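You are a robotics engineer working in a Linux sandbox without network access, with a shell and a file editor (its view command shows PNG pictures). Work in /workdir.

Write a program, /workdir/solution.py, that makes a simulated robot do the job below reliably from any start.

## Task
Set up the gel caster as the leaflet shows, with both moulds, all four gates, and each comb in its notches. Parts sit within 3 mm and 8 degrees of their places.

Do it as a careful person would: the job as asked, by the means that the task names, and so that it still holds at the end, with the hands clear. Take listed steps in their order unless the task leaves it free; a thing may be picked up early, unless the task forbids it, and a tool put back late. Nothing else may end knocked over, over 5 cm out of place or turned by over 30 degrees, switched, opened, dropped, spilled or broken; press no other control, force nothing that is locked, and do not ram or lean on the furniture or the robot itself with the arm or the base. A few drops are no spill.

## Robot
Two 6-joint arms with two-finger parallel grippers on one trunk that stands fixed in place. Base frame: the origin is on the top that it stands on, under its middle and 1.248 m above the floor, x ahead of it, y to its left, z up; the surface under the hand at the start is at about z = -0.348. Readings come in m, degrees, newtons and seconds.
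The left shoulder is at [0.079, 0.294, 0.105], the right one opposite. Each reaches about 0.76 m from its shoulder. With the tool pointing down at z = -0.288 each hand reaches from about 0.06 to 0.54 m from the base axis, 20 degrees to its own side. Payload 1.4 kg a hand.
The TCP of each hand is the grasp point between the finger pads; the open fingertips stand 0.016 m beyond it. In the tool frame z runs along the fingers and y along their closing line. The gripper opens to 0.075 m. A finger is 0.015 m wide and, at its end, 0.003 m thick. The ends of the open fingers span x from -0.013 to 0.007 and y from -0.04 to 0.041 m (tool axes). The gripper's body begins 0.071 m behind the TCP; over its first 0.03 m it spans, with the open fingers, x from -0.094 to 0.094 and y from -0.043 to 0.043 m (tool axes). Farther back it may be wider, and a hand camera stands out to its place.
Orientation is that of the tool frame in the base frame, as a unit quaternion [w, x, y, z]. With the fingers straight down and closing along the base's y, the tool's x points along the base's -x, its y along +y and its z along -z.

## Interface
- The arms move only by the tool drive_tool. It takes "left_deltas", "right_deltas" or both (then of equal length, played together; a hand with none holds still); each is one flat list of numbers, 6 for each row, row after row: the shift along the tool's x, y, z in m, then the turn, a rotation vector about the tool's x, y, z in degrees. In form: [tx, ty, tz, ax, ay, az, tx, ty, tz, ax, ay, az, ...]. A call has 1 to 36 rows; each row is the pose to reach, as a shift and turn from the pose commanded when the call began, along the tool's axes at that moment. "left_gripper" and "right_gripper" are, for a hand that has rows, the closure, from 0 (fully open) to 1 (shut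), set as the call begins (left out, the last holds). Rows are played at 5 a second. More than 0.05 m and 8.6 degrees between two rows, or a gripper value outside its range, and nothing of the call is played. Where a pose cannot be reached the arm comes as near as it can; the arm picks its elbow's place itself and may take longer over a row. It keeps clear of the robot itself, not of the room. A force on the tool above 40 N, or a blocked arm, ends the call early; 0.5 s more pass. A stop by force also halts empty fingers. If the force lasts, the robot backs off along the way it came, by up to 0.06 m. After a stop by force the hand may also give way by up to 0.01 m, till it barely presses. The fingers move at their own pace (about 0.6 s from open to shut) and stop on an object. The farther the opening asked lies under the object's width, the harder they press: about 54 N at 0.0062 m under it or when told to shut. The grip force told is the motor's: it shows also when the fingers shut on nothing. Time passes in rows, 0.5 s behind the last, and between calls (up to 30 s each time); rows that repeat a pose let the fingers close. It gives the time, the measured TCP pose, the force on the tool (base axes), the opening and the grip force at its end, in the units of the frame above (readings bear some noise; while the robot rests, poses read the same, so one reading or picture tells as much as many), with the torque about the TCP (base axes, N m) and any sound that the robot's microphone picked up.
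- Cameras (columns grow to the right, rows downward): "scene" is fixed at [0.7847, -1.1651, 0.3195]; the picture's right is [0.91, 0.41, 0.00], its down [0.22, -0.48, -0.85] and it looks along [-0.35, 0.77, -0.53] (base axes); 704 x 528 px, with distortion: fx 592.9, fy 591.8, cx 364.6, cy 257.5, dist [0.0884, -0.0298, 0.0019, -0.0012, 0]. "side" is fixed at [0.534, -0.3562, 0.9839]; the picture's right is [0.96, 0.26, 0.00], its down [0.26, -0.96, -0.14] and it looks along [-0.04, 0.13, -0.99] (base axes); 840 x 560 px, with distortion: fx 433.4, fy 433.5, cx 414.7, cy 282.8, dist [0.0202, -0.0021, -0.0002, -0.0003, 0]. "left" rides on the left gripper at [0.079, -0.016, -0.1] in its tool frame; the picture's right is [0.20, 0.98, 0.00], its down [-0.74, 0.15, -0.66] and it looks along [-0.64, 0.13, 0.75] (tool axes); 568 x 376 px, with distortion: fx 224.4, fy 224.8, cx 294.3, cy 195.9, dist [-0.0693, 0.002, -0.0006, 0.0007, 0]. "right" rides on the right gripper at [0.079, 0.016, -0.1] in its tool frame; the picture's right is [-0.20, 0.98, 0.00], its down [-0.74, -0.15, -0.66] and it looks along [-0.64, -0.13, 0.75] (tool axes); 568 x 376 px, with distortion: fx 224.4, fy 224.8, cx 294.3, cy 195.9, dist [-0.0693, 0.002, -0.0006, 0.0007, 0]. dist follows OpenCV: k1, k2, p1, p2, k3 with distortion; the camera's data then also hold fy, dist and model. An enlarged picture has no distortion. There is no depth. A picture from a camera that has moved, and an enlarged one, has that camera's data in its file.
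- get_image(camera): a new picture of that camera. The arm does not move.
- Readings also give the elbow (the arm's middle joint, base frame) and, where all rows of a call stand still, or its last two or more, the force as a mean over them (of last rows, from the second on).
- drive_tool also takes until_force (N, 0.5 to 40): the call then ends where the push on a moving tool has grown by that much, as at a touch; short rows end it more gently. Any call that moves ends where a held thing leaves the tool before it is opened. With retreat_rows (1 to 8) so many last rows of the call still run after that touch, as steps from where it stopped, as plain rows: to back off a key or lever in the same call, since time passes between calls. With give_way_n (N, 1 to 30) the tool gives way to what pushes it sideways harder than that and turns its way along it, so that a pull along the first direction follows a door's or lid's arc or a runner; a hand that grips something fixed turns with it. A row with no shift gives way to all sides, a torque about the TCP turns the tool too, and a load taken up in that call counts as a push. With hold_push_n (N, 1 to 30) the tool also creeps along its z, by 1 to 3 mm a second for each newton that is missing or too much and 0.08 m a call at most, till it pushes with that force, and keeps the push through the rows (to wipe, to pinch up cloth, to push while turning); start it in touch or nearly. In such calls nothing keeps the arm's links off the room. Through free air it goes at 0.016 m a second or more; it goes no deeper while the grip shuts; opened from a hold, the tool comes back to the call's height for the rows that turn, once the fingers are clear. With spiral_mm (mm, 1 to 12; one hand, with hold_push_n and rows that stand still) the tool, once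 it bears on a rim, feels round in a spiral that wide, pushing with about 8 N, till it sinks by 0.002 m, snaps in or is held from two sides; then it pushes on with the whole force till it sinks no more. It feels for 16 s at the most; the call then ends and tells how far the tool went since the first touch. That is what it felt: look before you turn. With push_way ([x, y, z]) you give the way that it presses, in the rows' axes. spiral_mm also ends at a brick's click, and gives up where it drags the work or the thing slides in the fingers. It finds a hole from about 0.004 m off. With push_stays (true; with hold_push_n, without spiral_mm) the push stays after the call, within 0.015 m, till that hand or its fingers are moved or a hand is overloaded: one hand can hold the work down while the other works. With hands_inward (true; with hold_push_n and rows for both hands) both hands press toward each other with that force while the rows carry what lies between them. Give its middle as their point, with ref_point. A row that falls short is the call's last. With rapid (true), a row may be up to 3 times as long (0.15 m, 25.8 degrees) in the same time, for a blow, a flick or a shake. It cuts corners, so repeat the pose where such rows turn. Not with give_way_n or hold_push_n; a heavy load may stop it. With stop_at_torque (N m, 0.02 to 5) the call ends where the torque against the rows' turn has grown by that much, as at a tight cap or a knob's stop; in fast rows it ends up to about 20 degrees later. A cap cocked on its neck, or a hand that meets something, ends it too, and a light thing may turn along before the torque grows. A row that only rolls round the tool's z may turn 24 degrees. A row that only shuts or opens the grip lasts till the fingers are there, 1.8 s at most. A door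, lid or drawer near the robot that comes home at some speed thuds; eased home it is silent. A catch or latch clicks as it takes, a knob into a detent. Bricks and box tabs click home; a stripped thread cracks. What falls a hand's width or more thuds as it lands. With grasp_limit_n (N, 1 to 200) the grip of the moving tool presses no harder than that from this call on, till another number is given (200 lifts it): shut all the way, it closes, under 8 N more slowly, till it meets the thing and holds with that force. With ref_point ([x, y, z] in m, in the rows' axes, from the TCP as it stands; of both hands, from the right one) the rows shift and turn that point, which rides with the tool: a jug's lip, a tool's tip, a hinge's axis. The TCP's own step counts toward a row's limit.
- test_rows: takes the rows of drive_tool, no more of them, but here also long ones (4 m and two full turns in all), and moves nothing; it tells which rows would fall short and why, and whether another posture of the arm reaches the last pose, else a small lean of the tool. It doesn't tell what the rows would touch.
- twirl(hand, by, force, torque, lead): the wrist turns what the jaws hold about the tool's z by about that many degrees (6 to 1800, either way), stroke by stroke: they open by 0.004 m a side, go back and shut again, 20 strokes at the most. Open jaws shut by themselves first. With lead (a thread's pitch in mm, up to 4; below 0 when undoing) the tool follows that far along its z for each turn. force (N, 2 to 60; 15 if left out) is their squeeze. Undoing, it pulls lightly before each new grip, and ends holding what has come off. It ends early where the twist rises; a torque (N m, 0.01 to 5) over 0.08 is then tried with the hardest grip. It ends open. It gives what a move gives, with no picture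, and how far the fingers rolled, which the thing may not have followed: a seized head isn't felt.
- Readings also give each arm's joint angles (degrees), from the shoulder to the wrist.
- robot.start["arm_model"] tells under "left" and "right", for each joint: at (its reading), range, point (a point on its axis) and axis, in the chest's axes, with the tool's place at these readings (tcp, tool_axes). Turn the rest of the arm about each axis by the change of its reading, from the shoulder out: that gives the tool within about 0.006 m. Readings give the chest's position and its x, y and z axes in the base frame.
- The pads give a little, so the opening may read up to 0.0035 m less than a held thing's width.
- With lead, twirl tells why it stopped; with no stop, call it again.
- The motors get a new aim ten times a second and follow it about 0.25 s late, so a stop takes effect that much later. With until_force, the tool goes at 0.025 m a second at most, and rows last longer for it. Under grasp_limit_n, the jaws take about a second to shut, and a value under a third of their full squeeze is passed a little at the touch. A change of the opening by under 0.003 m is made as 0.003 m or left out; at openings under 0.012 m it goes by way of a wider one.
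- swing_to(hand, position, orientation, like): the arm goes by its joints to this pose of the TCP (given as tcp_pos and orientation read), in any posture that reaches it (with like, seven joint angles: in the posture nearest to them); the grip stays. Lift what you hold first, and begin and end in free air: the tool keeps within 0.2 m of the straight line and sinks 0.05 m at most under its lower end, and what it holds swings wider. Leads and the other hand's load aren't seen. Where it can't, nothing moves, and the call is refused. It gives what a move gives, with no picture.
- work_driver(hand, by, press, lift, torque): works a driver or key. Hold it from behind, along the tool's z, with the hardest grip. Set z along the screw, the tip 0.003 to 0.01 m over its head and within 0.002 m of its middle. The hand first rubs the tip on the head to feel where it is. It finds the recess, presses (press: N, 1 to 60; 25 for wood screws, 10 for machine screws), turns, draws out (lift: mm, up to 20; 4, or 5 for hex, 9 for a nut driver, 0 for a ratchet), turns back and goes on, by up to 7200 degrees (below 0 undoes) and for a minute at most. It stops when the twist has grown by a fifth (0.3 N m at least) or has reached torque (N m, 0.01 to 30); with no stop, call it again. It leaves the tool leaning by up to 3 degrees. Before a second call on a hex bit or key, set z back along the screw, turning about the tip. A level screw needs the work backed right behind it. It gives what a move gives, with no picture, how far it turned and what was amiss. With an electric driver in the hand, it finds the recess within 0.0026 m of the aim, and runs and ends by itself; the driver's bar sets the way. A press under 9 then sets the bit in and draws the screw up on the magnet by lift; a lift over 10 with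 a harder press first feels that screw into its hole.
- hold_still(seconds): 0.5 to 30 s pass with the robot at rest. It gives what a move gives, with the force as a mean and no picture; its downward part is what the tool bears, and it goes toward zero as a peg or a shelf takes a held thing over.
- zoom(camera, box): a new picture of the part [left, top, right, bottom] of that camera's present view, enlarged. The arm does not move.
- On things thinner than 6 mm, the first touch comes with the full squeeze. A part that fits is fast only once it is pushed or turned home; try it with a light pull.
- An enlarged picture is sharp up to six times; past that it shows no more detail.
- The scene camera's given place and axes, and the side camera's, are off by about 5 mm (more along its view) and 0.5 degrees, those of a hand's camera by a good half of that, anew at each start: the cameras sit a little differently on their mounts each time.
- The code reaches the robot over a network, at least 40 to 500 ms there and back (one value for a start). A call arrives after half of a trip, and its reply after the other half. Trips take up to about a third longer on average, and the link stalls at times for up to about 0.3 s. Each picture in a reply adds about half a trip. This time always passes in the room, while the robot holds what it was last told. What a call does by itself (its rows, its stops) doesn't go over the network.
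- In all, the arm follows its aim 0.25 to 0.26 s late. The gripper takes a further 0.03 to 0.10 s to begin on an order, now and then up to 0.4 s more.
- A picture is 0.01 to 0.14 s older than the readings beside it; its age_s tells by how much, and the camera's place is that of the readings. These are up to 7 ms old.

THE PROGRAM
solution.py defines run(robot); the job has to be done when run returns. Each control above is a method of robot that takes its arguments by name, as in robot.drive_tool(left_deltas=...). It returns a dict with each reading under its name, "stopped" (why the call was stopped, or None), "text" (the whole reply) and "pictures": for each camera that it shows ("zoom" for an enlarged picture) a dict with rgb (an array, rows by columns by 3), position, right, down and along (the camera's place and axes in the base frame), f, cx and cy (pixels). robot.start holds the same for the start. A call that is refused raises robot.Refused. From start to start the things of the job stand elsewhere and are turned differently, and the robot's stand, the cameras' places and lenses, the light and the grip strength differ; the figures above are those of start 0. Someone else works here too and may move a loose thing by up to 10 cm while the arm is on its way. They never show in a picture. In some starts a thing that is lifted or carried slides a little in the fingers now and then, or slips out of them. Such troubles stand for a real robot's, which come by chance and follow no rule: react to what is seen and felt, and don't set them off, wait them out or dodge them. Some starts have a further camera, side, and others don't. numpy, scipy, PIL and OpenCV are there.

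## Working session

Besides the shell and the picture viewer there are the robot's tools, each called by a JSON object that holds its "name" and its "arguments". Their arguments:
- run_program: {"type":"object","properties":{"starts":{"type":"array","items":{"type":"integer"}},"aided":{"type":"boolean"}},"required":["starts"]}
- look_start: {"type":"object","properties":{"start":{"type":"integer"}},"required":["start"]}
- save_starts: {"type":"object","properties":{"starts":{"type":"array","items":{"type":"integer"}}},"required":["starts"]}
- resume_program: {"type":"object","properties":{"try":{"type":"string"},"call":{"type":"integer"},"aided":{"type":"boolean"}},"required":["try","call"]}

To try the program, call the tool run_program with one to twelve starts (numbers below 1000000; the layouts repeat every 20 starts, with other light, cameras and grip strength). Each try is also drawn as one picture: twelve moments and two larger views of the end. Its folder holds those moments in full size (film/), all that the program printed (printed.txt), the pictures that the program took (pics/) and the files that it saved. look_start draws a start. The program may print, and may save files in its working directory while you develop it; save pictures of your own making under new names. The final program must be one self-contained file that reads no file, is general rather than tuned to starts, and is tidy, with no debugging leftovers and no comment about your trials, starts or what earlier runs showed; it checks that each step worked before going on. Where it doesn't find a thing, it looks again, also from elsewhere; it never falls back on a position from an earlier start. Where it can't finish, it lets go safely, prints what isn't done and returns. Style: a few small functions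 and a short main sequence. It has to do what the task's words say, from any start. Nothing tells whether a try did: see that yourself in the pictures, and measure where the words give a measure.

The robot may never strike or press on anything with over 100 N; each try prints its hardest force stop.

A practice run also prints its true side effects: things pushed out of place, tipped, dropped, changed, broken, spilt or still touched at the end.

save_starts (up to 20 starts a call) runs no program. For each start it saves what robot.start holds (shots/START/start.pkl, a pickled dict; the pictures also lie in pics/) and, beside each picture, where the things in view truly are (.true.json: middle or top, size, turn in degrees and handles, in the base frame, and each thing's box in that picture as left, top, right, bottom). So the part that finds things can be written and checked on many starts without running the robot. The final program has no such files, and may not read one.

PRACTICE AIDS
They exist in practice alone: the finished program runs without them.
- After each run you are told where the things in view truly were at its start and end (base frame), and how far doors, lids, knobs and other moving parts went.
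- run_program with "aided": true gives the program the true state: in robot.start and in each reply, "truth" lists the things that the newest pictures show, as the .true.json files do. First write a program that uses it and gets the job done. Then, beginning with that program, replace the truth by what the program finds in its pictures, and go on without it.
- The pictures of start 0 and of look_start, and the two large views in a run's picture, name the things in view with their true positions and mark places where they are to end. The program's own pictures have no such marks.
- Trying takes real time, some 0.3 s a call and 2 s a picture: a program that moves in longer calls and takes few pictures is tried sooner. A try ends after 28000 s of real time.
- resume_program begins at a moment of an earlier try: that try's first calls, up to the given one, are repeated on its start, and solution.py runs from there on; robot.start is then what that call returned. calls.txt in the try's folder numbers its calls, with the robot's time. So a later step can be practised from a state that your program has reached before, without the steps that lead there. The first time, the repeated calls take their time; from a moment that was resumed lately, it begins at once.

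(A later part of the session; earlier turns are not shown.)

```bash
cd /workdir; python3 -c "
import numpy, scipy, cv2, PIL; print(numpy.__version__, scipy.__version__, cv2.__version__, PIL.__version__)
try:
  import matplotlib; print('mpl')
except Exception as e: print(e)
try:
  import numba; print('numba')
except Exception as e: print(e)
"; which gcc g++ cc; python3 -c "
import pickle, json, glob
for s in range(20):
    d=pickle.load(open(f'shots/{s}/start.pkl','rb'))
    th={}
    for f in glob.glob(f'shots/{s}/pics/*.true.json'):
        for t in json.load(open(f))['things']:
            th[(t['name'],tuple(t['centre']))]=t
    print('---',s,list(d['pictures']),d['left_tcp_pos'],d['right_tcp_pos'],d['pictures']['scene']['position'],d['chest position'])
    for k in sorted(th): print('   ',k,th[k]['size'],th[k]['yaw'],th[k]['foot_top_z'])
"
```

```text
2.3.5 1.16.1 4.12.0 12.3.0
No module named 'matplotlib'
No module named 'numba'
--- 0 ['scene', 'right', 'left', 'side'] [0.343, 0.194, 0.1204] [0.3164, -0.1037, 0.1202] [ 0.7847 -1.1651  0.3195] [-0.0, 0.0, 0.1051]
    ('casting gate', (0.277, -0.28, -0.316)) [0.068, 0.005, 0.034] 90.0 [-0.333, -0.299]
    ('casting gate', (0.321, -0.28, -0.316)) [0.068, 0.005, 0.034] 90.0 [-0.333, -0.299]
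    ('casting gate', (0.365, -0.28, -0.316)) [0.068, 0.005, 0.034] 90.0 [-0.333, -0.299]
    ('casting gate', (0.409, -0.28, -0.316)) [0.068, 0.005, 0.034] 90.0 [-0.333, -0.299]
    ('coarse comb', (0.321, 0.36, -0.315)) [0.074, 0.005, 0.045] 90.0 [-0.338, -0.293]
    ('coarse comb', (0.409, 0.36, -0.315)) [0.074, 0.005, 0.045] 90.0 [-0.338, -0.293]
    ('fine comb', (0.277, 0.36, -0.315)) [0.074, 0.005, 0.045] 90.0 [-0.338, -0.293]
    ('fine comb', (0.365, 0.36, -0.315)) [0.074, 0.005, 0.045] 90.0 [-0.338, -0.293]
    ('gel mould', (0.353, -0.155, -0.329)) [0.058, 0.1, 0.03] 90.0 [-0.344, -0.314]
    ('gel mould', (0.353, 0.235, -0.329)) [0.058, 0.1, 0.03] 90.0 [-0.344, -0.314]
--- 1 ['scene', 'right', 'left', 'side'] [0.3082, 0.1277, 0.12] [0.3126, -0.1168, 0.1202] [1.322  0.8993 0.3073] [0.0001, 0.0, 0.1051]
    ('casting gate', (0.277, -0.28, -0.316)) [0.068, 0.005, 0.034] 90.0 [-0.333, -0.299]
    ('casting gate', (0.321, -0.28, -0.316)) [0.068, 0.005, 0.034] 90.0 [-0.333, -0.299]
    ('casting gate', (0.365, -0.28, -0.316)) [0.068, 0.005, 0.034] 90.0 [-0.333, -0.299]
    ('casting gate', (0.409, -0.28, -0.316)) [0.068, 0.005, 0.034] 90.0 [-0.333, -0.299]
    ('coarse comb', (0.321, 0.36, -0.315)) [0.074, 0.005, 0.045] 90.0 [-0.338, -0.293]
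    ('coarse comb', (0.409, 0.36, -0.315)) [0.074, 0.005, 0.045] 90.0 [-0.338, -0.293]
    ('fine comb', (0.277, 0.36, -0.315)) [0.074, 0.005, 0.045] 90.0 [-0.338, -0.293]
    ('fine comb', (0.365, 0.36, -0.315)) [0.074, 0.005, 0.045] 90.0 [-0.338, -0.293]
    ('foil cap', (0.035, -0.225, -0.182)) [0.043, 0.043, 0.024] -85.0 [-0.194, -0.17]
    ('gel mould', (0.353, -0.155, -0.329)) [0.058, 0.1, 0.03] 90.0 [-0.344, -0.314]
    ('gel mould', (0.353, 0.235, -0.329)) [0.058, 0.1, 0.03] 90.0 [-0.344, -0.314]
--- 2 ['scene', 'right', 'left', 'side'] [0.3857, 0.2428, 0.1201] [0.2657, -0.0603, 0.1199] [1.0453 0.7579 0.0962] [-0.0002, 0.0001, 0.1051]
    ('casting gate', (0.277, -0.23, -0.316)) [0.068, 0.005, 0.034] 90.0 [-0.333, -0.299]
    ('casting gate', (0.321, -0.23, -0.316)) [0.068, 0.005, 0.034] 90.0 [-0.333, -0.299]
    ('casting gate', (0.365, -0.23, -0.316)) [0.068, 0.005, 0.034] 90.0 [-0.333, -0.299]
    ('casting gate', (0.409, -0.23, -0.316)) [0.068, 0.005, 0.034] 90.0 [-0.333, -0.299]
    ('coarse comb', (0.321, 0.41, -0.315)) [0.074, 0.005, 0.045] 90.0 [-0.338, -0.293]
    ('coarse comb', (0.409, 0.41, -0.315)) [0.074, 0.005, 0.045] 90.0 [-0.338, -0.293]
    ('fine comb', (0.277, 0.41, -0.315)) [0.074, 0.005, 0.045] 90.0 [-0.338, -0.293]
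    ('fine comb', (0.365, 0.41, -0.315)) [0.074, 0.005, 0.045] 90.0 [-0.338, -0.293]
    ('foil cap', (0.035, -0.175, -0.182)) [0.043, 0.043, 0.024] -85.0 [-0.194, -0.17]
    ('gel mould', (0.353, -0.105, -0.329)) [0.058, 0.1, 0.03] 90.0 [-0.344, -0.314]
    ('gel mould', (0.353, 0.285, -0.329)) [0.058, 0.1, 0.03] 90.0 [-0.344, -0.314]
--- 3 ['scene', 'right', 'left', 'side'] [0.2963, 0.1525, 0.1201] [0.3146, -0.1098, 0.1201] [ 1.3194 -0.8196  0.1025] [0.0001, 0.0001, 0.1049]
    ('casting gate', (0.277, -0.28, -0.316)) [0.068, 0.005, 0.034] 90.0 [-0.333, -0.299]
    ('casting gate', (0.321, -0.28, -0.316)) [0.068, 0.005, 0.034] 90.0 [-0.333, -0.299]
    ('casting gate', (0.365, -0.28, -0.316)) [0.068, 0.005, 0.034] 90.0 [-0.333, -0.299]
    ('casting gate', (0.409, -0.28, -0.316)) [0.068, 0.005, 0.034] 90.0 [-0.333, -0.299]
    ('coarse comb', (0.321, 0.36, -0.315)) [0.074, 0.005, 0.045] 90.0 [-0.338, -0.293]
    ('coarse comb', (0.409, 0.36, -0.315)) [0.074, 0.005, 0.045] 90.0 [-0.338, -0.293]
    ('fine comb', (0.277, 0.36, -0.315)) [0.074, 0.005, 0.045] 90.0 [-0.338, -0.293]
    ('fine comb', (0.365, 0.36, -0.315)) [0.074, 0.005, 0.045] 90.0 [-0.338, -0.293]
    ('foil cap', (0.035, -0.225, -0.182)) [0.043, 0.043, 0.024] -85.0 [-0.194, -0.17]
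    ('gel mould', (0.353, -0.155, -0.329)) [0.058, 0.1, 0.03] 90.0 [-0.344, -0.314]
    ('gel mould', (0.353, 0.235, -0.329)) [0.058, 0.1, 0.03] 90.0 [-0.344, -0.314]
--- 4 ['scene', 'right', 'left', 'side'] [0.3084, 0.2964, 0.1293] [0.3076, -0.2966, 0.13] [-0.4129  0.9399  0.5164] [0.0001, 0.0, 0.1049]
    ('casting gate', (0.241, 0.23, 0.032)) [0.068, 0.005, 0.034] -90.0 [0.015, 0.049]
    ('casting gate', (0.285, 0.23, 0.032)) [0.068, 0.005, 0.034] -90.0 [0.015, 0.049]
    ('casting gate', (0.329, 0.23, 0.032)) [0.068, 0.005, 0.034] -90.0 [0.015, 0.049]
    ('casting gate', (0.373, 0.23, 0.032)) [0.068, 0.005, 0.034] -90.0 [0.015, 0.049]
    ('coarse comb', (0.241, -0.41, 0.033)) [0.074, 0.005, 0.045] -90.0 [0.01, 0.055]
    ('coarse comb', (0.329, -0.41, 0.033)) [0.074, 0.005, 0.045] -90.0 [0.01, 0.055]
    ('comb holder', (0.307, -0.41, 0.02)) [0.072, 0.17, 0.032] -90.0 [0.004, 0.036]
    ('fine comb', (0.285, -0.41, 0.033)) [0.074, 0.005, 0.045] -90.0 [0.01, 0.055]
    ('fine comb', (0.373, -0.41, 0.033)) [0.074, 0.005, 0.045] -90.0 [0.01, 0.055]
    ('foil cap', (0.615, 0.175, 0.166)) [0.043, 0.043, 0.024] 95.0 [0.154, 0.178]
    ('gate holder', (0.307, 0.23, 0.014)) [0.072, 0.17, 0.02] -90.0 [0.004, 0.024]
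    ('gel caster', (0.288, -0.09, 0.023)) [0.216, 0.158, 0.038] -90.0 [0.004, 0.042]
    ('gel kit tray', (0.307, -0.09, 0.006)) [0.84, 0.3, 0.012] -90.0 [0.0, 0.012]
    ('gel mould', (0.297, -0.285, 0.019)) [0.058, 0.1, 0.03] -90.0 [0.004, 0.034]
    ('gel mould', (0.297, 0.105, 0.019)) [0.058, 0.1, 0.03] -90.0 [0.004, 0.034]
    ('leaflet', (0.26, 0.607, 0.133)) [0.42, 0.193, 0.265] -68.0 [0.0, 0.265]
--- 5 ['scene', 'right', 'left', 'side'] [0.3113, 0.1195, 0.1203] [0.3193, -0.0962, 0.1202] [ 1.3995 -1.1968  0.2865] [-0.0002, 0.0001, 0.1049]
    ('casting gate', (0.277, -0.28, -0.316)) [0.068, 0.005, 0.034] 90.0 [-0.333, -0.299]
    ('casting gate', (0.321, -0.28, -0.316)) [0.068, 0.005, 0.034] 90.0 [-0.333, -0.299]
    ('casting gate', (0.365, -0.28, -0.316)) [0.068, 0.005, 0.034] 90.0 [-0.333, -0.299]
    ('casting gate', (0.409, -0.28, -0.316)) [0.068, 0.005, 0.034] 90.0 [-0.333, -0.299]
    ('coarse comb', (0.321, 0.36, -0.315)) [0.074, 0.005, 0.045] 90.0 [-0.338, -0.293]
    ('coarse comb', (0.409, 0.36, -0.315)) [0.074, 0.005, 0.045] 90.0 [-0.338, -0.293]
    ('fine comb', (0.277, 0.36, -0.315)) [0.074, 0.005, 0.045] 90.0 [-0.338, -0.293]
    ('fine comb', (0.365, 0.36, -0.315)) [0.074, 0.005, 0.045] 90.0 [-0.338, -0.293]
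    ('foil cap', (0.035, -0.225, -0.182)) [0.043, 0.043, 0.024] -85.0 [-0.194, -0.17]
    ('gel mould', (0.353, -0.155, -0.329)) [0.058, 0.1, 0.03] 90.0 [-0.344, -0.314]
    ('gel mould', (0.353, 0.235, -0.329)) [0.058, 0.1, 0.03] 90.0 [-0.344, -0.314]
--- 6 ['scene', 'right', 'left', 'side'] [0.2706, 0.0295, 0.1204] [0.3268, -0.2216, 0.1199] [1.1928 0.8713 0.3335] [0.0001, -0.0002, 0.105]
    ('casting gate', (0.277, -0.38, -0.316)) [0.068, 0.005, 0.034] 90.0 [-0.333, -0.299]
    ('casting gate', (0.321, -0.38, -0.316)) [0.068, 0.005, 0.034] 90.0 [-0.333, -0.299]
    ('casting gate', (0.365, -0.38, -0.316)) [0.068, 0.005, 0.034] 90.0 [-0.333, -0.299]
    ('casting gate', (0.409, -0.38, -0.316)) [0.068, 0.005, 0.034] 90.0 [-0.333, -0.299]
    ('coarse comb', (0.321, 0.26, -0.315)) [0.074, 0.005, 0.045] 90.0 [-0.338, -0.293]
    ('coarse comb', (0.409, 0.26, -0.315)) [0.074, 0.005, 0.045] 90.0 [-0.338, -0.293]
    ('fine comb', (0.277, 0.26, -0.315)) [0.074, 0.005, 0.045] 90.0 [-0.338, -0.293]
    ('fine comb', (0.365, 0.26, -0.315)) [0.074, 0.005, 0.045] 90.0 [-0.338, -0.293]
    ('foil cap', (0.035, -0.325, -0.182)) [0.043, 0.043, 0.024] -85.0 [-0.194, -0.17]
    ('gel mould', (0.353, -0.255, -0.329)) [0.058, 0.1, 0.03] 90.0 [-0.344, -0.314]
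    ('gel mould', (0.353, 0.135, -0.329)) [0.058, 0.1, 0.03] 90.0 [-0.344, -0.314]
--- 7 ['scene', 'right', 'left', 'side'] [0.3135, 0.1131, 0.1204] [0.3105, -0.122, 0.12] [ 1.2314 -0.8151  0.3039] [0.0, -0.0, 0.1049]
    ('casting gate', (0.277, -0.28, -0.316)) [0.068, 0.005, 0.034] 90.0 [-0.333, -0.299]
    ('casting gate', (0.321, -0.28, -0.316)) [0.068, 0.005, 0.034] 90.0 [-0.333, -0.299]
    ('casting gate', (0.365, -0.28, -0.316)) [0.068, 0.005, 0.034] 90.0 [-0.333, -0.299]
    ('casting gate', (0.409, -0.28, -0.316)) [0.068, 0.005, 0.034] 90.0 [-0.333, -0.299]
    ('coarse comb', (0.321, 0.36, -0.315)) [0.074, 0.005, 0.045] 90.0 [-0.338, -0.293]
    ('coarse comb', (0.409, 0.36, -0.315)) [0.074, 0.005, 0.045] 90.0 [-0.338, -0.293]
    ('fine comb', (0.277, 0.36, -0.315)) [0.074, 0.005, 0.045] 90.0 [-0.338, -0.293]
    ('fine comb', (0.365, 0.36, -0.315)) [0.074, 0.005, 0.045] 90.0 [-0.338, -0.293]
    ('foil cap', (0.035, -0.225, -0.182)) [0.043, 0.043, 0.024] -85.0 [-0.194, -0.17]
    ('gel mould', (0.353, -0.155, -0.329)) [0.058, 0.1, 0.03] 90.0 [-0.344, -0.314]
    ('gel mould', (0.353, 0.235, -0.329)) [0.058, 0.1, 0.03] 90.0 [-0.344, -0.314]
--- 8 ['scene', 'right', 'left', 'side'] [0.3142, 0.111, 0.1202] [0.3443, -0.1925, 0.1202] [ 1.2258 -1.0376  0.0731] [0.0, 0.0, 0.1051]
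    ('casting gate', (0.327, -0.33, -0.316)) [0.068, 0.005, 0.034] 90.0 [-0.333, -0.299]
    ('casting gate', (0.371, -0.33, -0.316)) [0.068, 0.005, 0.034] 90.0 [-0.333, -0.299]
    ('casting gate', (0.415, -0.33, -0.316)) [0.068, 0.005, 0.034] 90.0 [-0.333, -0.299]
    ('casting gate', (0.459, -0.33, -0.316)) [0.068, 0.005, 0.034] 90.0 [-0.333, -0.299]
    ('coarse comb', (0.371, 0.31, -0.315)) [0.074, 0.005, 0.045] 90.0 [-0.338, -0.293]
    ('coarse comb', (0.459, 0.31, -0.315)) [0.074, 0.005, 0.045] 90.0 [-0.338, -0.293]
    ('fine comb', (0.327, 0.31, -0.315)) [0.074, 0.005, 0.045] 90.0 [-0.338, -0.293]
    ('fine comb', (0.415, 0.31, -0.315)) [0.074, 0.005, 0.045] 90.0 [-0.338, -0.293]
    ('foil cap', (0.085, -0.275, -0.182)) [0.043, 0.043, 0.024] -85.0 [-0.194, -0.17]
    ('gel mould', (0.403, -0.205, -0.329)) [0.058, 0.1, 0.03] 90.0 [-0.344, -0.314]
    ('gel mould', (0.403, 0.185, -0.329)) [0.058, 0.1, 0.03] 90.0 [-0.344, -0.314]
--- 9 ['scene', 'right', 'left', 'side'] [0.3085, 0.2964, 0.1327] [0.3082, -0.2965, 0.1301] [-0.4969  1.0071  0.5942] [-0.0, 0.0001, 0.105]
    ('casting gate', (0.241, 0.33, 0.032)) [0.068, 0.005, 0.034] -90.0 [0.015, 0.049]
    ('casting gate', (0.285, 0.33, 0.032)) [0.068, 0.005, 0.034] -90.0 [0.015, 0.049]
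    ('casting gate', (0.329, 0.33, 0.032)) [0.068, 0.005, 0.034] -90.0 [0.015, 0.049]
    ('casting gate', (0.373, 0.33, 0.032)) [0.068, 0.005, 0.034] -90.0 [0.015, 0.049]
    ('coarse comb', (0.241, -0.31, 0.033)) [0.074, 0.005, 0.045] -90.0 [0.01, 0.055]
    ('coarse comb', (0.329, -0.31, 0.033)) [0.074, 0.005, 0.045] -90.0 [0.01, 0.055]
    ('comb holder', (0.307, -0.31, 0.02)) [0.072, 0.17, 0.032] -90.0 [0.004, 0.036]
    ('conical flask', (0.615, 0.275, 0.088)) [0.104, 0.1, 0.175] 95.0 [0.0, 0.175]
    ('fine comb', (0.285, -0.31, 0.033)) [0.074, 0.005, 0.045] -90.0 [0.01, 0.055]
    ('fine comb', (0.373, -0.31, 0.033)) [0.074, 0.005, 0.045] -90.0 [0.01, 0.055]
    ('foil cap', (0.615, 0.275, 0.166)) [0.043, 0.043, 0.024] 95.0 [0.154, 0.178]
    ('gate holder', (0.307, 0.33, 0.014)) [0.072, 0.17, 0.02] -90.0 [0.004, 0.024]
    ('gel caster', (0.288, 0.01, 0.023)) [0.216, 0.158, 0.038] -90.0 [0.004, 0.042]
    ('gel kit tray', (0.307, 0.01, 0.006)) [0.84, 0.3, 0.012] -90.0 [0.0, 0.012]
    ('gel mould', (0.297, -0.185, 0.019)) [0.058, 0.1, 0.03] -90.0 [0.004, 0.034]
    ('gel mould', (0.297, 0.205, 0.019)) [0.058, 0.1, 0.03] -90.0 [0.004, 0.034]
--- 10 ['scene', 'right', 'left', 'side'] [0.3001, 0.145, 0.1201] [0.3054, -0.1334, 0.1202] [0.7823 0.8314 0.2407] [0.0001, 0.0001, 0.1051]
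    ('casting gate', (0.277, -0.28, -0.316)) [0.068, 0.005, 0.034] 90.0 [-0.333, -0.299]
    ('casting gate', (0.321, -0.28, -0.316)) [0.068, 0.005, 0.034] 90.0 [-0.333, -0.299]
    ('casting gate', (0.365, -0.28, -0.316)) [0.068, 0.005, 0.034] 90.0 [-0.333, -0.299]
    ('casting gate', (0.409, -0.28, -0.316)) [0.068, 0.005, 0.034] 90.0 [-0.333, -0.299]
    ('coarse comb', (0.321, 0.36, -0.315)) [0.074, 0.005, 0.045] 90.0 [-0.338, -0.293]
    ('coarse comb', (0.409, 0.36, -0.315)) [0.074, 0.005, 0.045] 90.0 [-0.338, -0.293]
    ('fine comb', (0.277, 0.36, -0.315)) [0.074, 0.005, 0.045] 90.0 [-0.338, -0.293]
    ('fine comb', (0.365, 0.36, -0.315)) [0.074, 0.005, 0.045] 90.0 [-0.338, -0.293]
    ('foil cap', (0.035, -0.225, -0.182)) [0.043, 0.043, 0.024] -85.0 [-0.194, -0.17]
    ('gel mould', (0.353, -0.155, -0.329)) [0.058, 0.1, 0.03] 90.0 [-0.344, -0.314]
    ('gel mould', (0.353, 0.235, -0.329)) [0.058, 0.1, 0.03] 90.0 [-0.344, -0.314]
--- 11 ['scene', 'right', 'left', 'side'] [0.3094, 0.1244, 0.12] [0.3184, -0.0977, 0.1199] [ 1.1641 -0.9287  0.2845] [0.0002, 0.0, 0.105]
    ('casting gate', (0.327, -0.28, -0.316)) [0.068, 0.005, 0.034] 90.0 [-0.333, -0.299]
    ('casting gate', (0.371, -0.28, -0.316)) [0.068, 0.005, 0.034] 90.0 [-0.333, -0.299]
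    ('casting gate', (0.415, -0.28, -0.316)) [0.068, 0.005, 0.034] 90.0 [-0.333, -0.299]
    ('casting gate', (0.459, -0.28, -0.316)) [0.068, 0.005, 0.034] 90.0 [-0.333, -0.299]
    ('coarse comb', (0.371, 0.36, -0.315)) [0.074, 0.005, 0.045] 90.0 [-0.338, -0.293]
    ('coarse comb', (0.459, 0.36, -0.315)) [0.074, 0.005, 0.045] 90.0 [-0.338, -0.293]
    ('fine comb', (0.327, 0.36, -0.315)) [0.074, 0.005, 0.045] 90.0 [-0.338, -0.293]
    ('fine comb', (0.415, 0.36, -0.315)) [0.074, 0.005, 0.045] 90.0 [-0.338, -0.293]
    ('foil cap', (0.085, -0.225, -0.182)) [0.043, 0.043, 0.024] -85.0 [-0.194, -0.17]
    ('gel mould', (0.403, -0.155, -0.329)) [0.058, 0.1, 0.03] 90.0 [-0.344, -0.314]
    ('gel mould', (0.403, 0.235, -0.329)) [0.058, 0.1, 0.03] 90.0 [-0.344, -0.314]
--- 12 ['scene', 'right', 'left', 'side'] [0.3029, 0.1401, 0.1203] [0.3081, -0.1276, 0.1201] [ 1.4422 -0.5     0.2166] [-0.0, -0.0, 0.1049]
    ('casting gate', (0.277, -0.28, -0.316)) [0.068, 0.005, 0.034] 90.0 [-0.333, -0.299]
    ('casting gate', (0.321, -0.28, -0.316)) [0.068, 0.005, 0.034] 90.0 [-0.333, -0.299]
    ('casting gate', (0.365, -0.28, -0.316)) [0.068, 0.005, 0.034] 90.0 [-0.333, -0.299]
    ('casting gate', (0.409, -0.28, -0.316)) [0.068, 0.005, 0.034] 90.0 [-0.333, -0.299]
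    ('coarse comb', (0.321, 0.36, -0.315)) [0.074, 0.005, 0.045] 90.0 [-0.338, -0.293]
    ('coarse comb', (0.409, 0.36, -0.315)) [0.074, 0.005, 0.045] 90.0 [-0.338, -0.293]
    ('fine comb', (0.277, 0.36, -0.315)) [0.074, 0.005, 0.045] 90.0 [-0.338, -0.293]
    ('fine comb', (0.365, 0.36, -0.315)) [0.074, 0.005, 0.045] 90.0 [-0.338, -0.293]
    ('foil cap', (0.035, -0.225, -0.182)) [0.043, 0.043, 0.024] -85.0 [-0.194, -0.17]
    ('gel mould', (0.353, -0.155, -0.329)) [0.058, 0.1, 0.03] 90.0 [-0.344, -0.314]
    ('gel mould', (0.353, 0.235, -0.329)) [0.058, 0.1, 0.03] 90.0 [-0.344, -0.314]
--- 13 ['scene', 'right', 'left', 'side'] [0.3121, 0.1169, 0.1203] [0.3035, -0.1361, 0.12] [ 0.8806 -1.1443  0.1379] [0.0001, -0.0, 0.1052]
    ('casting gate', (0.277, -0.28, -0.316)) [0.068, 0.005, 0.034] 90.0 [-0.333, -0.299]
    ('casting gate', (0.321, -0.28, -0.316)) [0.068, 0.005, 0.034] 90.0 [-0.333, -0.299]
    ('casting gate', (0.365, -0.28, -0.316)) [0.068, 0.005, 0.034] 90.0 [-0.333, -0.299]
    ('casting gate', (0.409, -0.28, -0.316)) [0.068, 0.005, 0.034] 90.0 [-0.333, -0.299]
    ('coarse comb', (0.321, 0.36, -0.315)) [0.074, 0.005, 0.045] 90.0 [-0.338, -0.293]
    ('coarse comb', (0.409, 0.36, -0.315)) [0.074, 0.005, 0.045] 90.0 [-0.338, -0.293]
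    ('fine comb', (0.277, 0.36, -0.315)) [0.074, 0.005, 0.045] 90.0 [-0.338, -0.293]
    ('fine comb', (0.365, 0.36, -0.315)) [0.074, 0.005, 0.045] 90.0 [-0.338, -0.293]
    ('foil cap', (0.035, -0.225, -0.182)) [0.043, 0.043, 0.024] -85.0 [-0.194, -0.17]
    ('gel mould', (0.353, -0.155, -0.329)) [0.058, 0.1, 0.03] 90.0 [-0.344, -0.314]
    ('gel mould', (0.353, 0.235, -0.329)) [0.058, 0.1, 0.03] 90.0 [-0.344, -0.314]
--- 14 ['scene', 'right', 'left', 'side'] [0.316, 0.2363, 0.1197] [0.3198, -0.093, 0.1202] [ 1.2638 -1.3302  0.1012] [0.0001, 0.0001, 0.1052]
    ('casting gate', (0.277, -0.23, -0.316)) [0.068, 0.005, 0.034] 90.0 [-0.333, -0.299]
    ('casting gate', (0.321, -0.23, -0.316)) [0.068, 0.005, 0.034] 90.0 [-0.333, -0.299]
    ('casting gate', (0.365, -0.23, -0.316)) [0.068, 0.005, 0.034] 90.0 [-0.333, -0.299]
    ('casting gate', (0.409, -0.23, -0.316)) [0.068, 0.005, 0.034] 90.0 [-0.333, -0.299]
    ('coarse comb', (0.321, 0.41, -0.315)) [0.074, 0.005, 0.045] 90.0 [-0.338, -0.293]
    ('coarse comb', (0.409, 0.41, -0.315)) [0.074, 0.005, 0.045] 90.0 [-0.338, -0.293]
    ('fine comb', (0.277, 0.41, -0.315)) [0.074, 0.005, 0.045] 90.0 [-0.338, -0.293]
    ('fine comb', (0.365, 0.41, -0.315)) [0.074, 0.005, 0.045] 90.0 [-0.338, -0.293]
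    ('foil cap', (0.035, -0.175, -0.182)) [0.043, 0.043, 0.024] -85.0 [-0.194, -0.17]
    ('gel mould', (0.353, -0.105, -0.329)) [0.058, 0.1, 0.03] 90.0 [-0.344, -0.314]
    ('gel mould', (0.353, 0.285, -0.329)) [0.058, 0.1, 0.03] 90.0 [-0.344, -0.314]
--- 15 ['scene', 'right', 'left', 'side'] [0.3017, 0.1415, 0.1202] [0.2985, -0.1482, 0.12] [ 1.4672 -0.4481  0.109 ] [0.0001, 0.0, 0.1051]
    ('casting gate', (0.277, -0.28, -0.316)) [0.068, 0.005, 0.034] 90.0 [-0.333, -0.299]
    ('casting gate', (0.321, -0.28, -0.316)) [0.068, 0.005, 0.034] 90.0 [-0.333, -0.299]
    ('casting gate', (0.365, -0.28, -0.316)) [0.068, 0.005, 0.034] 90.0 [-0.333, -0.299]
    ('casting gate', (0.409, -0.28, -0.316)) [0.068, 0.005, 0.034] 90.0 [-0.333, -0.299]
    ('coarse comb', (0.321, 0.36, -0.315)) [0.074, 0.005, 0.045] 90.0 [-0.338, -0.293]
    ('coarse comb', (0.409, 0.36, -0.315)) [0.074, 0.005, 0.045] 90.0 [-0.338, -0.293]
    ('fine comb', (0.277, 0.36, -0.315)) [0.074, 0.005, 0.045] 90.0 [-0.338, -0.293]
    ('fine comb', (0.365, 0.36, -0.315)) [0.074, 0.005, 0.045] 90.0 [-0.338, -0.293]
    ('foil cap', (0.035, -0.225, -0.182)) [0.043, 0.043, 0.024] -85.0 [-0.194, -0.17]
    ('gel mould', (0.353, -0.155, -0.329)) [0.058, 0.1, 0.03] 90.0 [-0.344, -0.314]
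    ('gel mould', (0.353, 0.235, -0.329)) [0.058, 0.1, 0.03] 90.0 [-0.344, -0.314]
--- 16 ['scene', 'right', 'left', 'side'] [0.3031, 0.1385, 0.1199] [0.3186, -0.0968, 0.1203] [ 1.0701 -1.0941  0.1462] [-0.0002, 0.0003, 0.105]
    ('casting gate', (0.277, -0.28, -0.316)) [0.068, 0.005, 0.034] 90.0 [-0.333, -0.299]
    ('casting gate', (0.321, -0.28, -0.316)) [0.068, 0.005, 0.034] 90.0 [-0.333, -0.299]
    ('casting gate', (0.365, -0.28, -0.316)) [0.068, 0.005, 0.034] 90.0 [-0.333, -0.299]
    ('casting gate', (0.409, -0.28, -0.316)) [0.068, 0.005, 0.034] 90.0 [-0.333, -0.299]
    ('coarse comb', (0.321, 0.36, -0.315)) [0.074, 0.005, 0.045] 90.0 [-0.338, -0.293]
    ('coarse comb', (0.409, 0.36, -0.315)) [0.074, 0.005, 0.045] 90.0 [-0.338, -0.293]
    ('fine comb', (0.277, 0.36, -0.315)) [0.074, 0.005, 0.045] 90.0 [-0.338, -0.293]
    ('fine comb', (0.365, 0.36, -0.315)) [0.074, 0.005, 0.045] 90.0 [-0.338, -0.293]
    ('foil cap', (0.035, -0.225, -0.182)) [0.043, 0.043, 0.024] -85.0 [-0.194, -0.17]
    ('gel mould', (0.353, -0.155, -0.329)) [0.058, 0.1, 0.03] 90.0 [-0.344, -0.314]
    ('gel mould', (0.353, 0.235, -0.329)) [0.058, 0.1, 0.03] 90.0 [-0.344, -0.314]
--- 17 ['scene', 'right', 'left', 'side'] [0.3084, 0.1264, 0.1201] [0.3078, -0.1283, 0.12] [ 1.1749 -1.3737  0.1156] [-0.0001, -0.0001, 0.105]
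    ('casting gate', (0.277, -0.28, -0.316)) [0.068, 0.005, 0.034] 90.0 [-0.333, -0.299]
    ('casting gate', (0.321, -0.28, -0.316)) [0.068, 0.005, 0.034] 90.0 [-0.333, -0.299]
    ('casting gate', (0.365, -0.28, -0.316)) [0.068, 0.005, 0.034] 90.0 [-0.333, -0.299]
    ('casting gate', (0.409, -0.28, -0.316)) [0.068, 0.005, 0.034] 90.0 [-0.333, -0.299]
    ('coarse comb', (0.321, 0.36, -0.315)) [0.074, 0.005, 0.045] 90.0 [-0.338, -0.293]
    ('coarse comb', (0.409, 0.36, -0.315)) [0.074, 0.005, 0.045] 90.0 [-0.338, -0.293]
    ('fine comb', (0.277, 0.36, -0.315)) [0.074, 0.005, 0.045] 90.0 [-0.338, -0.293]
    ('fine comb', (0.365, 0.36, -0.315)) [0.074, 0.005, 0.045] 90.0 [-0.338, -0.293]
    ('foil cap', (0.035, -0.225, -0.182)) [0.043, 0.043, 0.024] -85.0 [-0.194, -0.17]
    ('gel mould', (0.353, -0.155, -0.329)) [0.058, 0.1, 0.03] 90.0 [-0.344, -0.314]
    ('gel mould', (0.353, 0.235, -0.329)) [0.058, 0.1, 0.03] 90.0 [-0.344, -0.314]
--- 18 ['scene', 'right', 'left', 'side'] [0.3075, 0.1279, 0.1203] [0.2973, -0.1517, 0.1197] [0.9051 0.7056 0.3397] [-0.0001, -0.0001, 0.1049]
    ('casting gate', (0.277, -0.28, -0.316)) [0.068, 0.005, 0.034] 90.0 [-0.333, -0.299]
    ('casting gate', (0.321, -0.28, -0.316)) [0.068, 0.005, 0.034] 90.0 [-0.333, -0.299]
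    ('casting gate', (0.365, -0.28, -0.316)) [0.068, 0.005, 0.034] 90.0 [-0.333, -0.299]
    ('casting gate', (0.409, -0.28, -0.316)) [0.068, 0.005, 0.034] 90.0 [-0.333, -0.299]
    ('coarse comb', (0.321, 0.36, -0.315)) [0.074, 0.005, 0.045] 90.0 [-0.338, -0.293]
    ('coarse comb', (0.409, 0.36, -0.315)) [0.074, 0.005, 0.045] 90.0 [-0.338, -0.293]
    ('fine comb', (0.277, 0.36, -0.315)) [0.074, 0.005, 0.045] 90.0 [-0.338, -0.293]
    ('fine comb', (0.365, 0.36, -0.315)) [0.074, 0.005, 0.045] 90.0 [-0.338, -0.293]
    ('foil cap', (0.035, -0.225, -0.182)) [0.043, 0.043, 0.024] -85.0 [-0.194, -0.17]
    ('gel mould', (0.353, -0.155, -0.329)) [0.058, 0.1, 0.03] 90.0 [-0.344, -0.314]
    ('gel mould', (0.353, 0.235, -0.329)) [0.058, 0.1, 0.03] 90.0 [-0.344, -0.314]
--- 19 ['scene', 'right', 'left', 'side'] [0.3082, 0.2963, 0.1401] [0.3079, -0.2966, 0.1299] [-1.1328  0.4383  0.6494] [-0.0, -0.0001, 0.105]
    ('casting gate', (0.241, 0.33, 0.032)) [0.068, 0.005, 0.034] -90.0 [0.015, 0.049]
    ('casting gate', (0.285, 0.33, 0.032)) [0.068, 0.005, 0.034] -90.0 [0.015, 0.049]
    ('casting gate', (0.329, 0.33, 0.032)) [0.068, 0.005, 0.034] -90.0 [0.015, 0.049]
    ('casting gate', (0.373, 0.33, 0.032)) [0.068, 0.005, 0.034] -90.0 [0.015, 0.049]
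    ('coarse comb', (0.241, -0.31, 0.033)) [0.074, 0.005, 0.045] -90.0 [0.01, 0.055]
    ('coarse comb', (0.329, -0.31, 0.033)) [0.074, 0.005, 0.045] -90.0 [0.01, 0.055]
    ('comb holder', (0.307, -0.31, 0.02)) [0.072, 0.17, 0.032] -90.0 [0.004, 0.036]
    ('conical flask', (0.615, 0.275, 0.088)) [0.104, 0.1, 0.175] 95.0 [0.0, 0.175]
    ('fine comb', (0.285, -0.31, 0.033)) [0.074, 0.005, 0.045] -90.0 [0.01, 0.055]
    ('fine comb', (0.373, -0.31, 0.033)) [0.074, 0.005, 0.045] -90.0 [0.01, 0.055]
    ('foil cap', (0.615, 0.275, 0.166)) [0.043, 0.043, 0.024] 95.0 [0.154, 0.178]
    ('gate holder', (0.307, 0.33, 0.014)) [0.072, 0.17, 0.02] -90.0 [0.004, 0.024]
    ('gel caster', (0.288, 0.01, 0.023)) [0.216, 0.158, 0.038] -90.0 [0.004, 0.042]
    ('gel kit tray', (0.307, 0.01, 0.006)) [0.84, 0.3, 0.012] -90.0 [0.0, 0.012]
    ('gel mould', (0.297, -0.185, 0.019)) [0.058, 0.1, 0.03] -90.0 [0.004, 0.034]
    ('gel mould', (0.297, 0.205, 0.019)) [0.058, 0.1, 0.03] -90.0 [0.004, 0.034]which: no gcc in (/usr/local/sbin:/usr/local/bin:/usr/sbin:/usr/bin:/sbin:/bin)
which: no g++ in (/usr/local/sbin:/usr/local/bin:/usr/sbin:/usr/bin:/sbin:/bin)
which: no cc in (/usr/local/sbin:/usr/local/bin:/usr/sbin:/usr/bin:/sbin:/bin)
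```

```bash
cd /workdir; mkdir -p v; python3 -c "
import cv2, numpy as np
for k in range(0,20,4):
    ims=[cv2.resize(cv2.imread(f'shots/{s}/pics/000_scene.png'),(880,660),interpolation=cv2.INTER_CUBIC) for s in range(k,k+4)]
    cv2.imwrite(f'v/sc{k}.png',np.vstack([np.hstack(ims[:2]),np.hstack(ims[2:])]))
"
```

```text
(no output)
```

View /workdir/v/sc0.png

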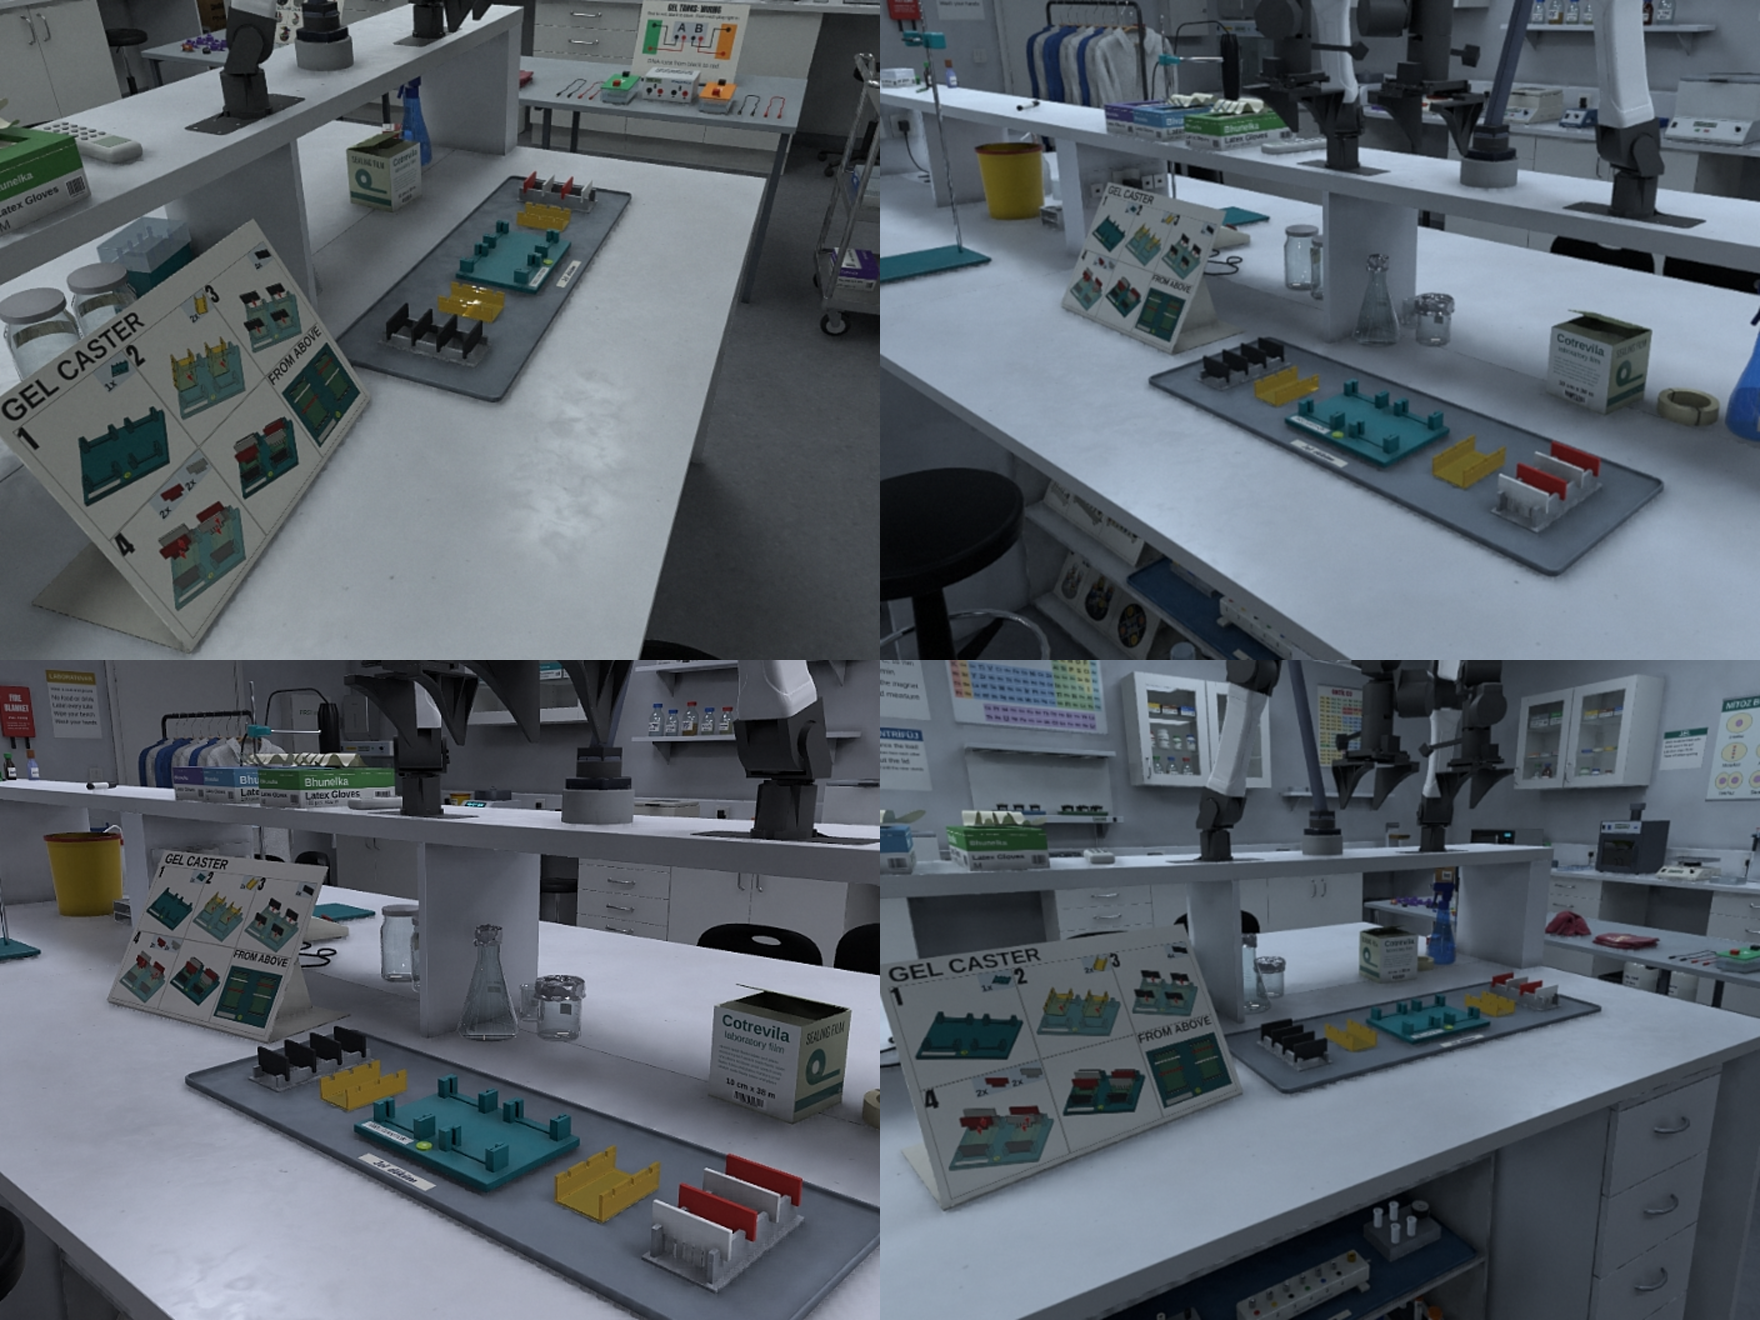

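View /workdir/v/sc4.png

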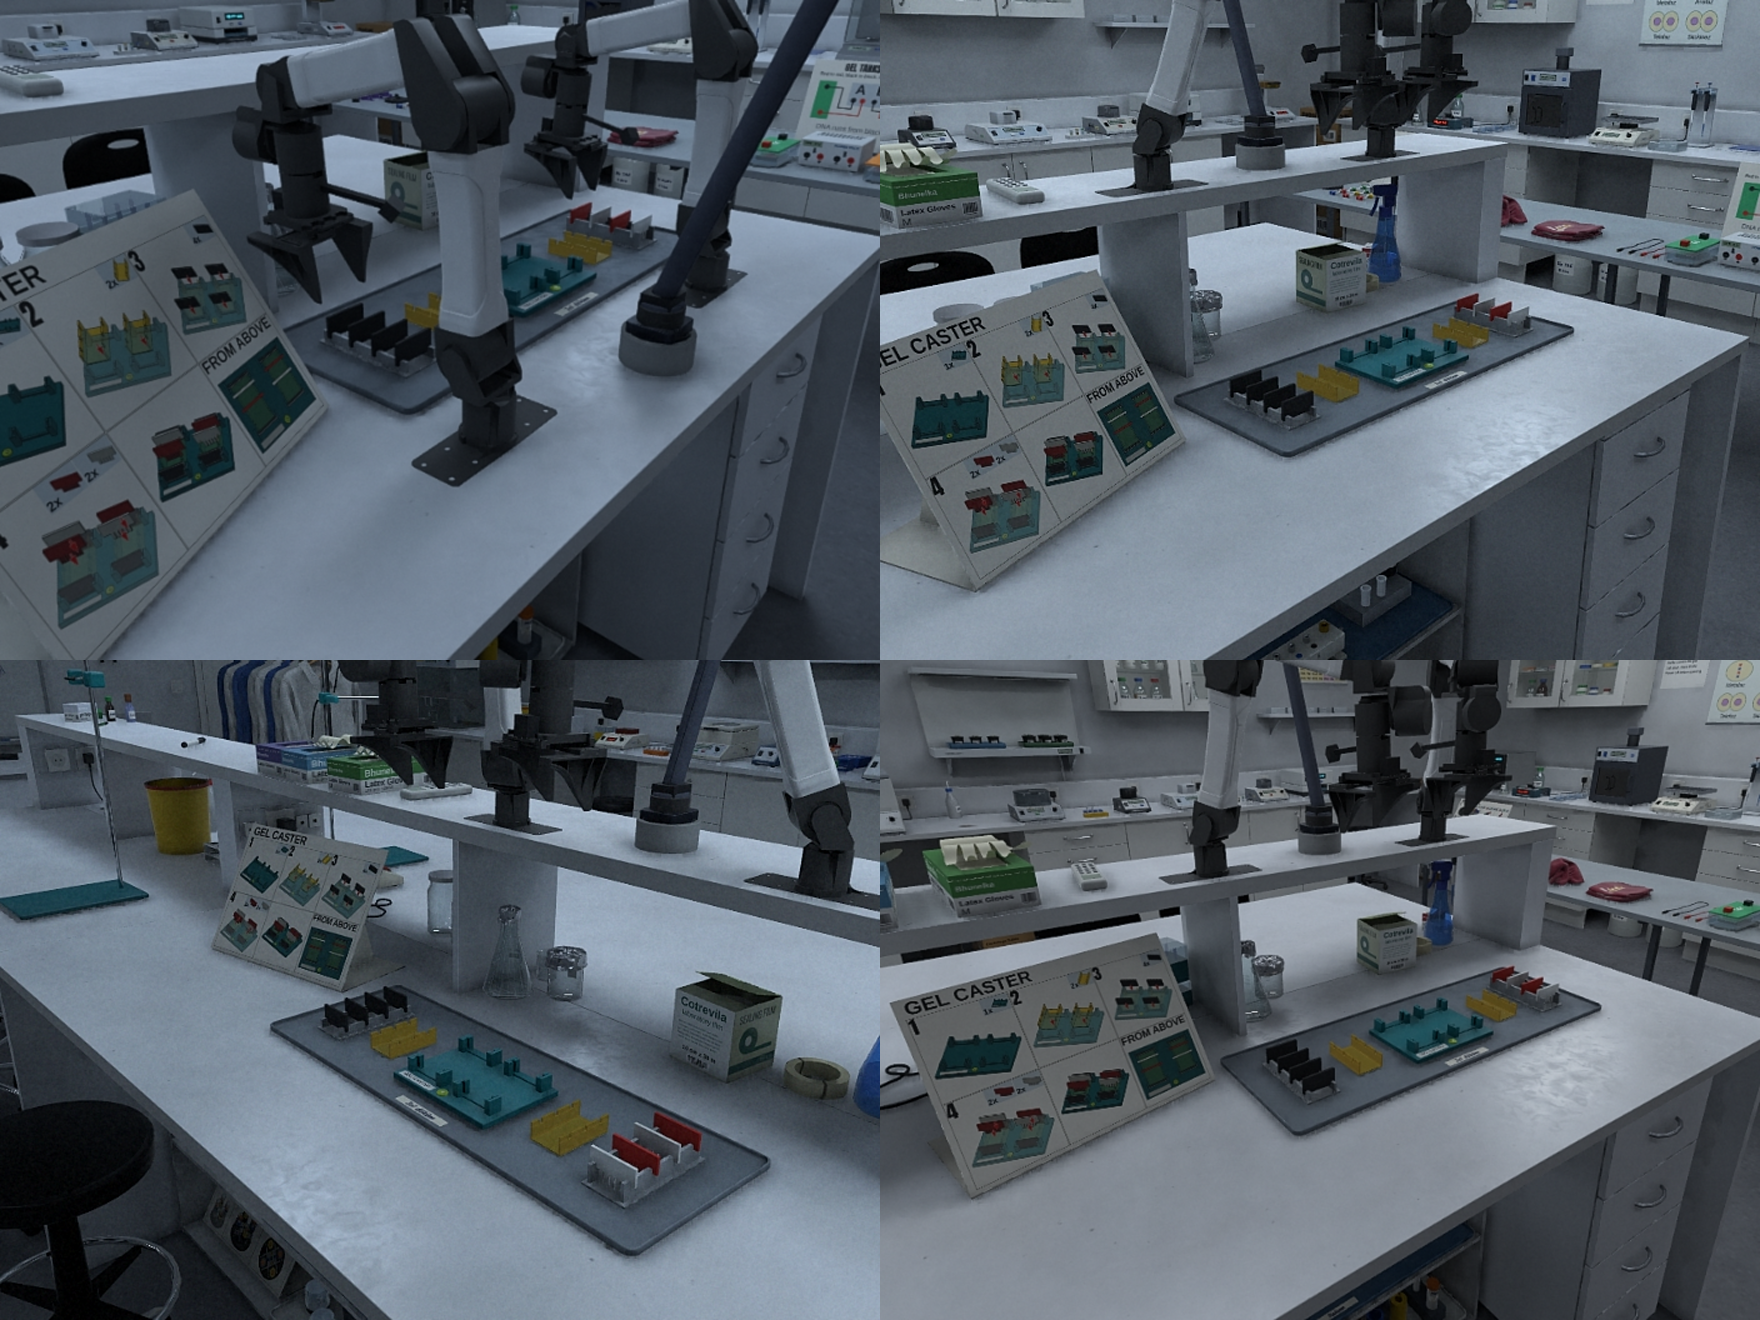

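{"name": "look_start", "arguments": {"start": 4}}

```text
time_s: 0.0
left_tcp_pos: [0.3084, 0.2964, 0.1293]
left_orientation: [0.004, -0.004, 1.0, -0.004]
left_contact_force: [-0.2, -0.4, -0.6]
left_wrist_torque: [0.0, 0.02, 0.02]
left_grip_width: 0.0749
left_grip_force: 0.0
left_joint angles: [0.4, 4.0, 0.0, 99.4, 76.2, 89.5, 0.8]
left_elbow: [0.098, 0.3, 0.368]
right_tcp_pos: [0.3076, -0.2966, 0.13]
right_orientation: [0.003, 0.004, 1.0, 0.003]
right_contact_force: [0.1, 0.2, 0.0]
right_wrist_torque: [0.02, -0.02, -0.01]
right_grip_width: 0.0749
right_grip_force: 0.0
right_joint angles: [0.3, 4.0, 0.0, 99.3, 76.5, 89.6, 0.7]
right_elbow: [0.098, -0.3, 0.3681]
chest position: [0.0001, 0.0, 0.1049]
chest axes: [[1.0, 0.0, 0.0], [0.0, 1.0, 0.0], [0.0, 0.0, 1.0]]
pictures: runs/002_start4/pics/000_scene.png, runs/002_start4/pics/000_right.png, runs/002_start4/pics/000_left.png, runs/002_start4/pics/000_side.png
```

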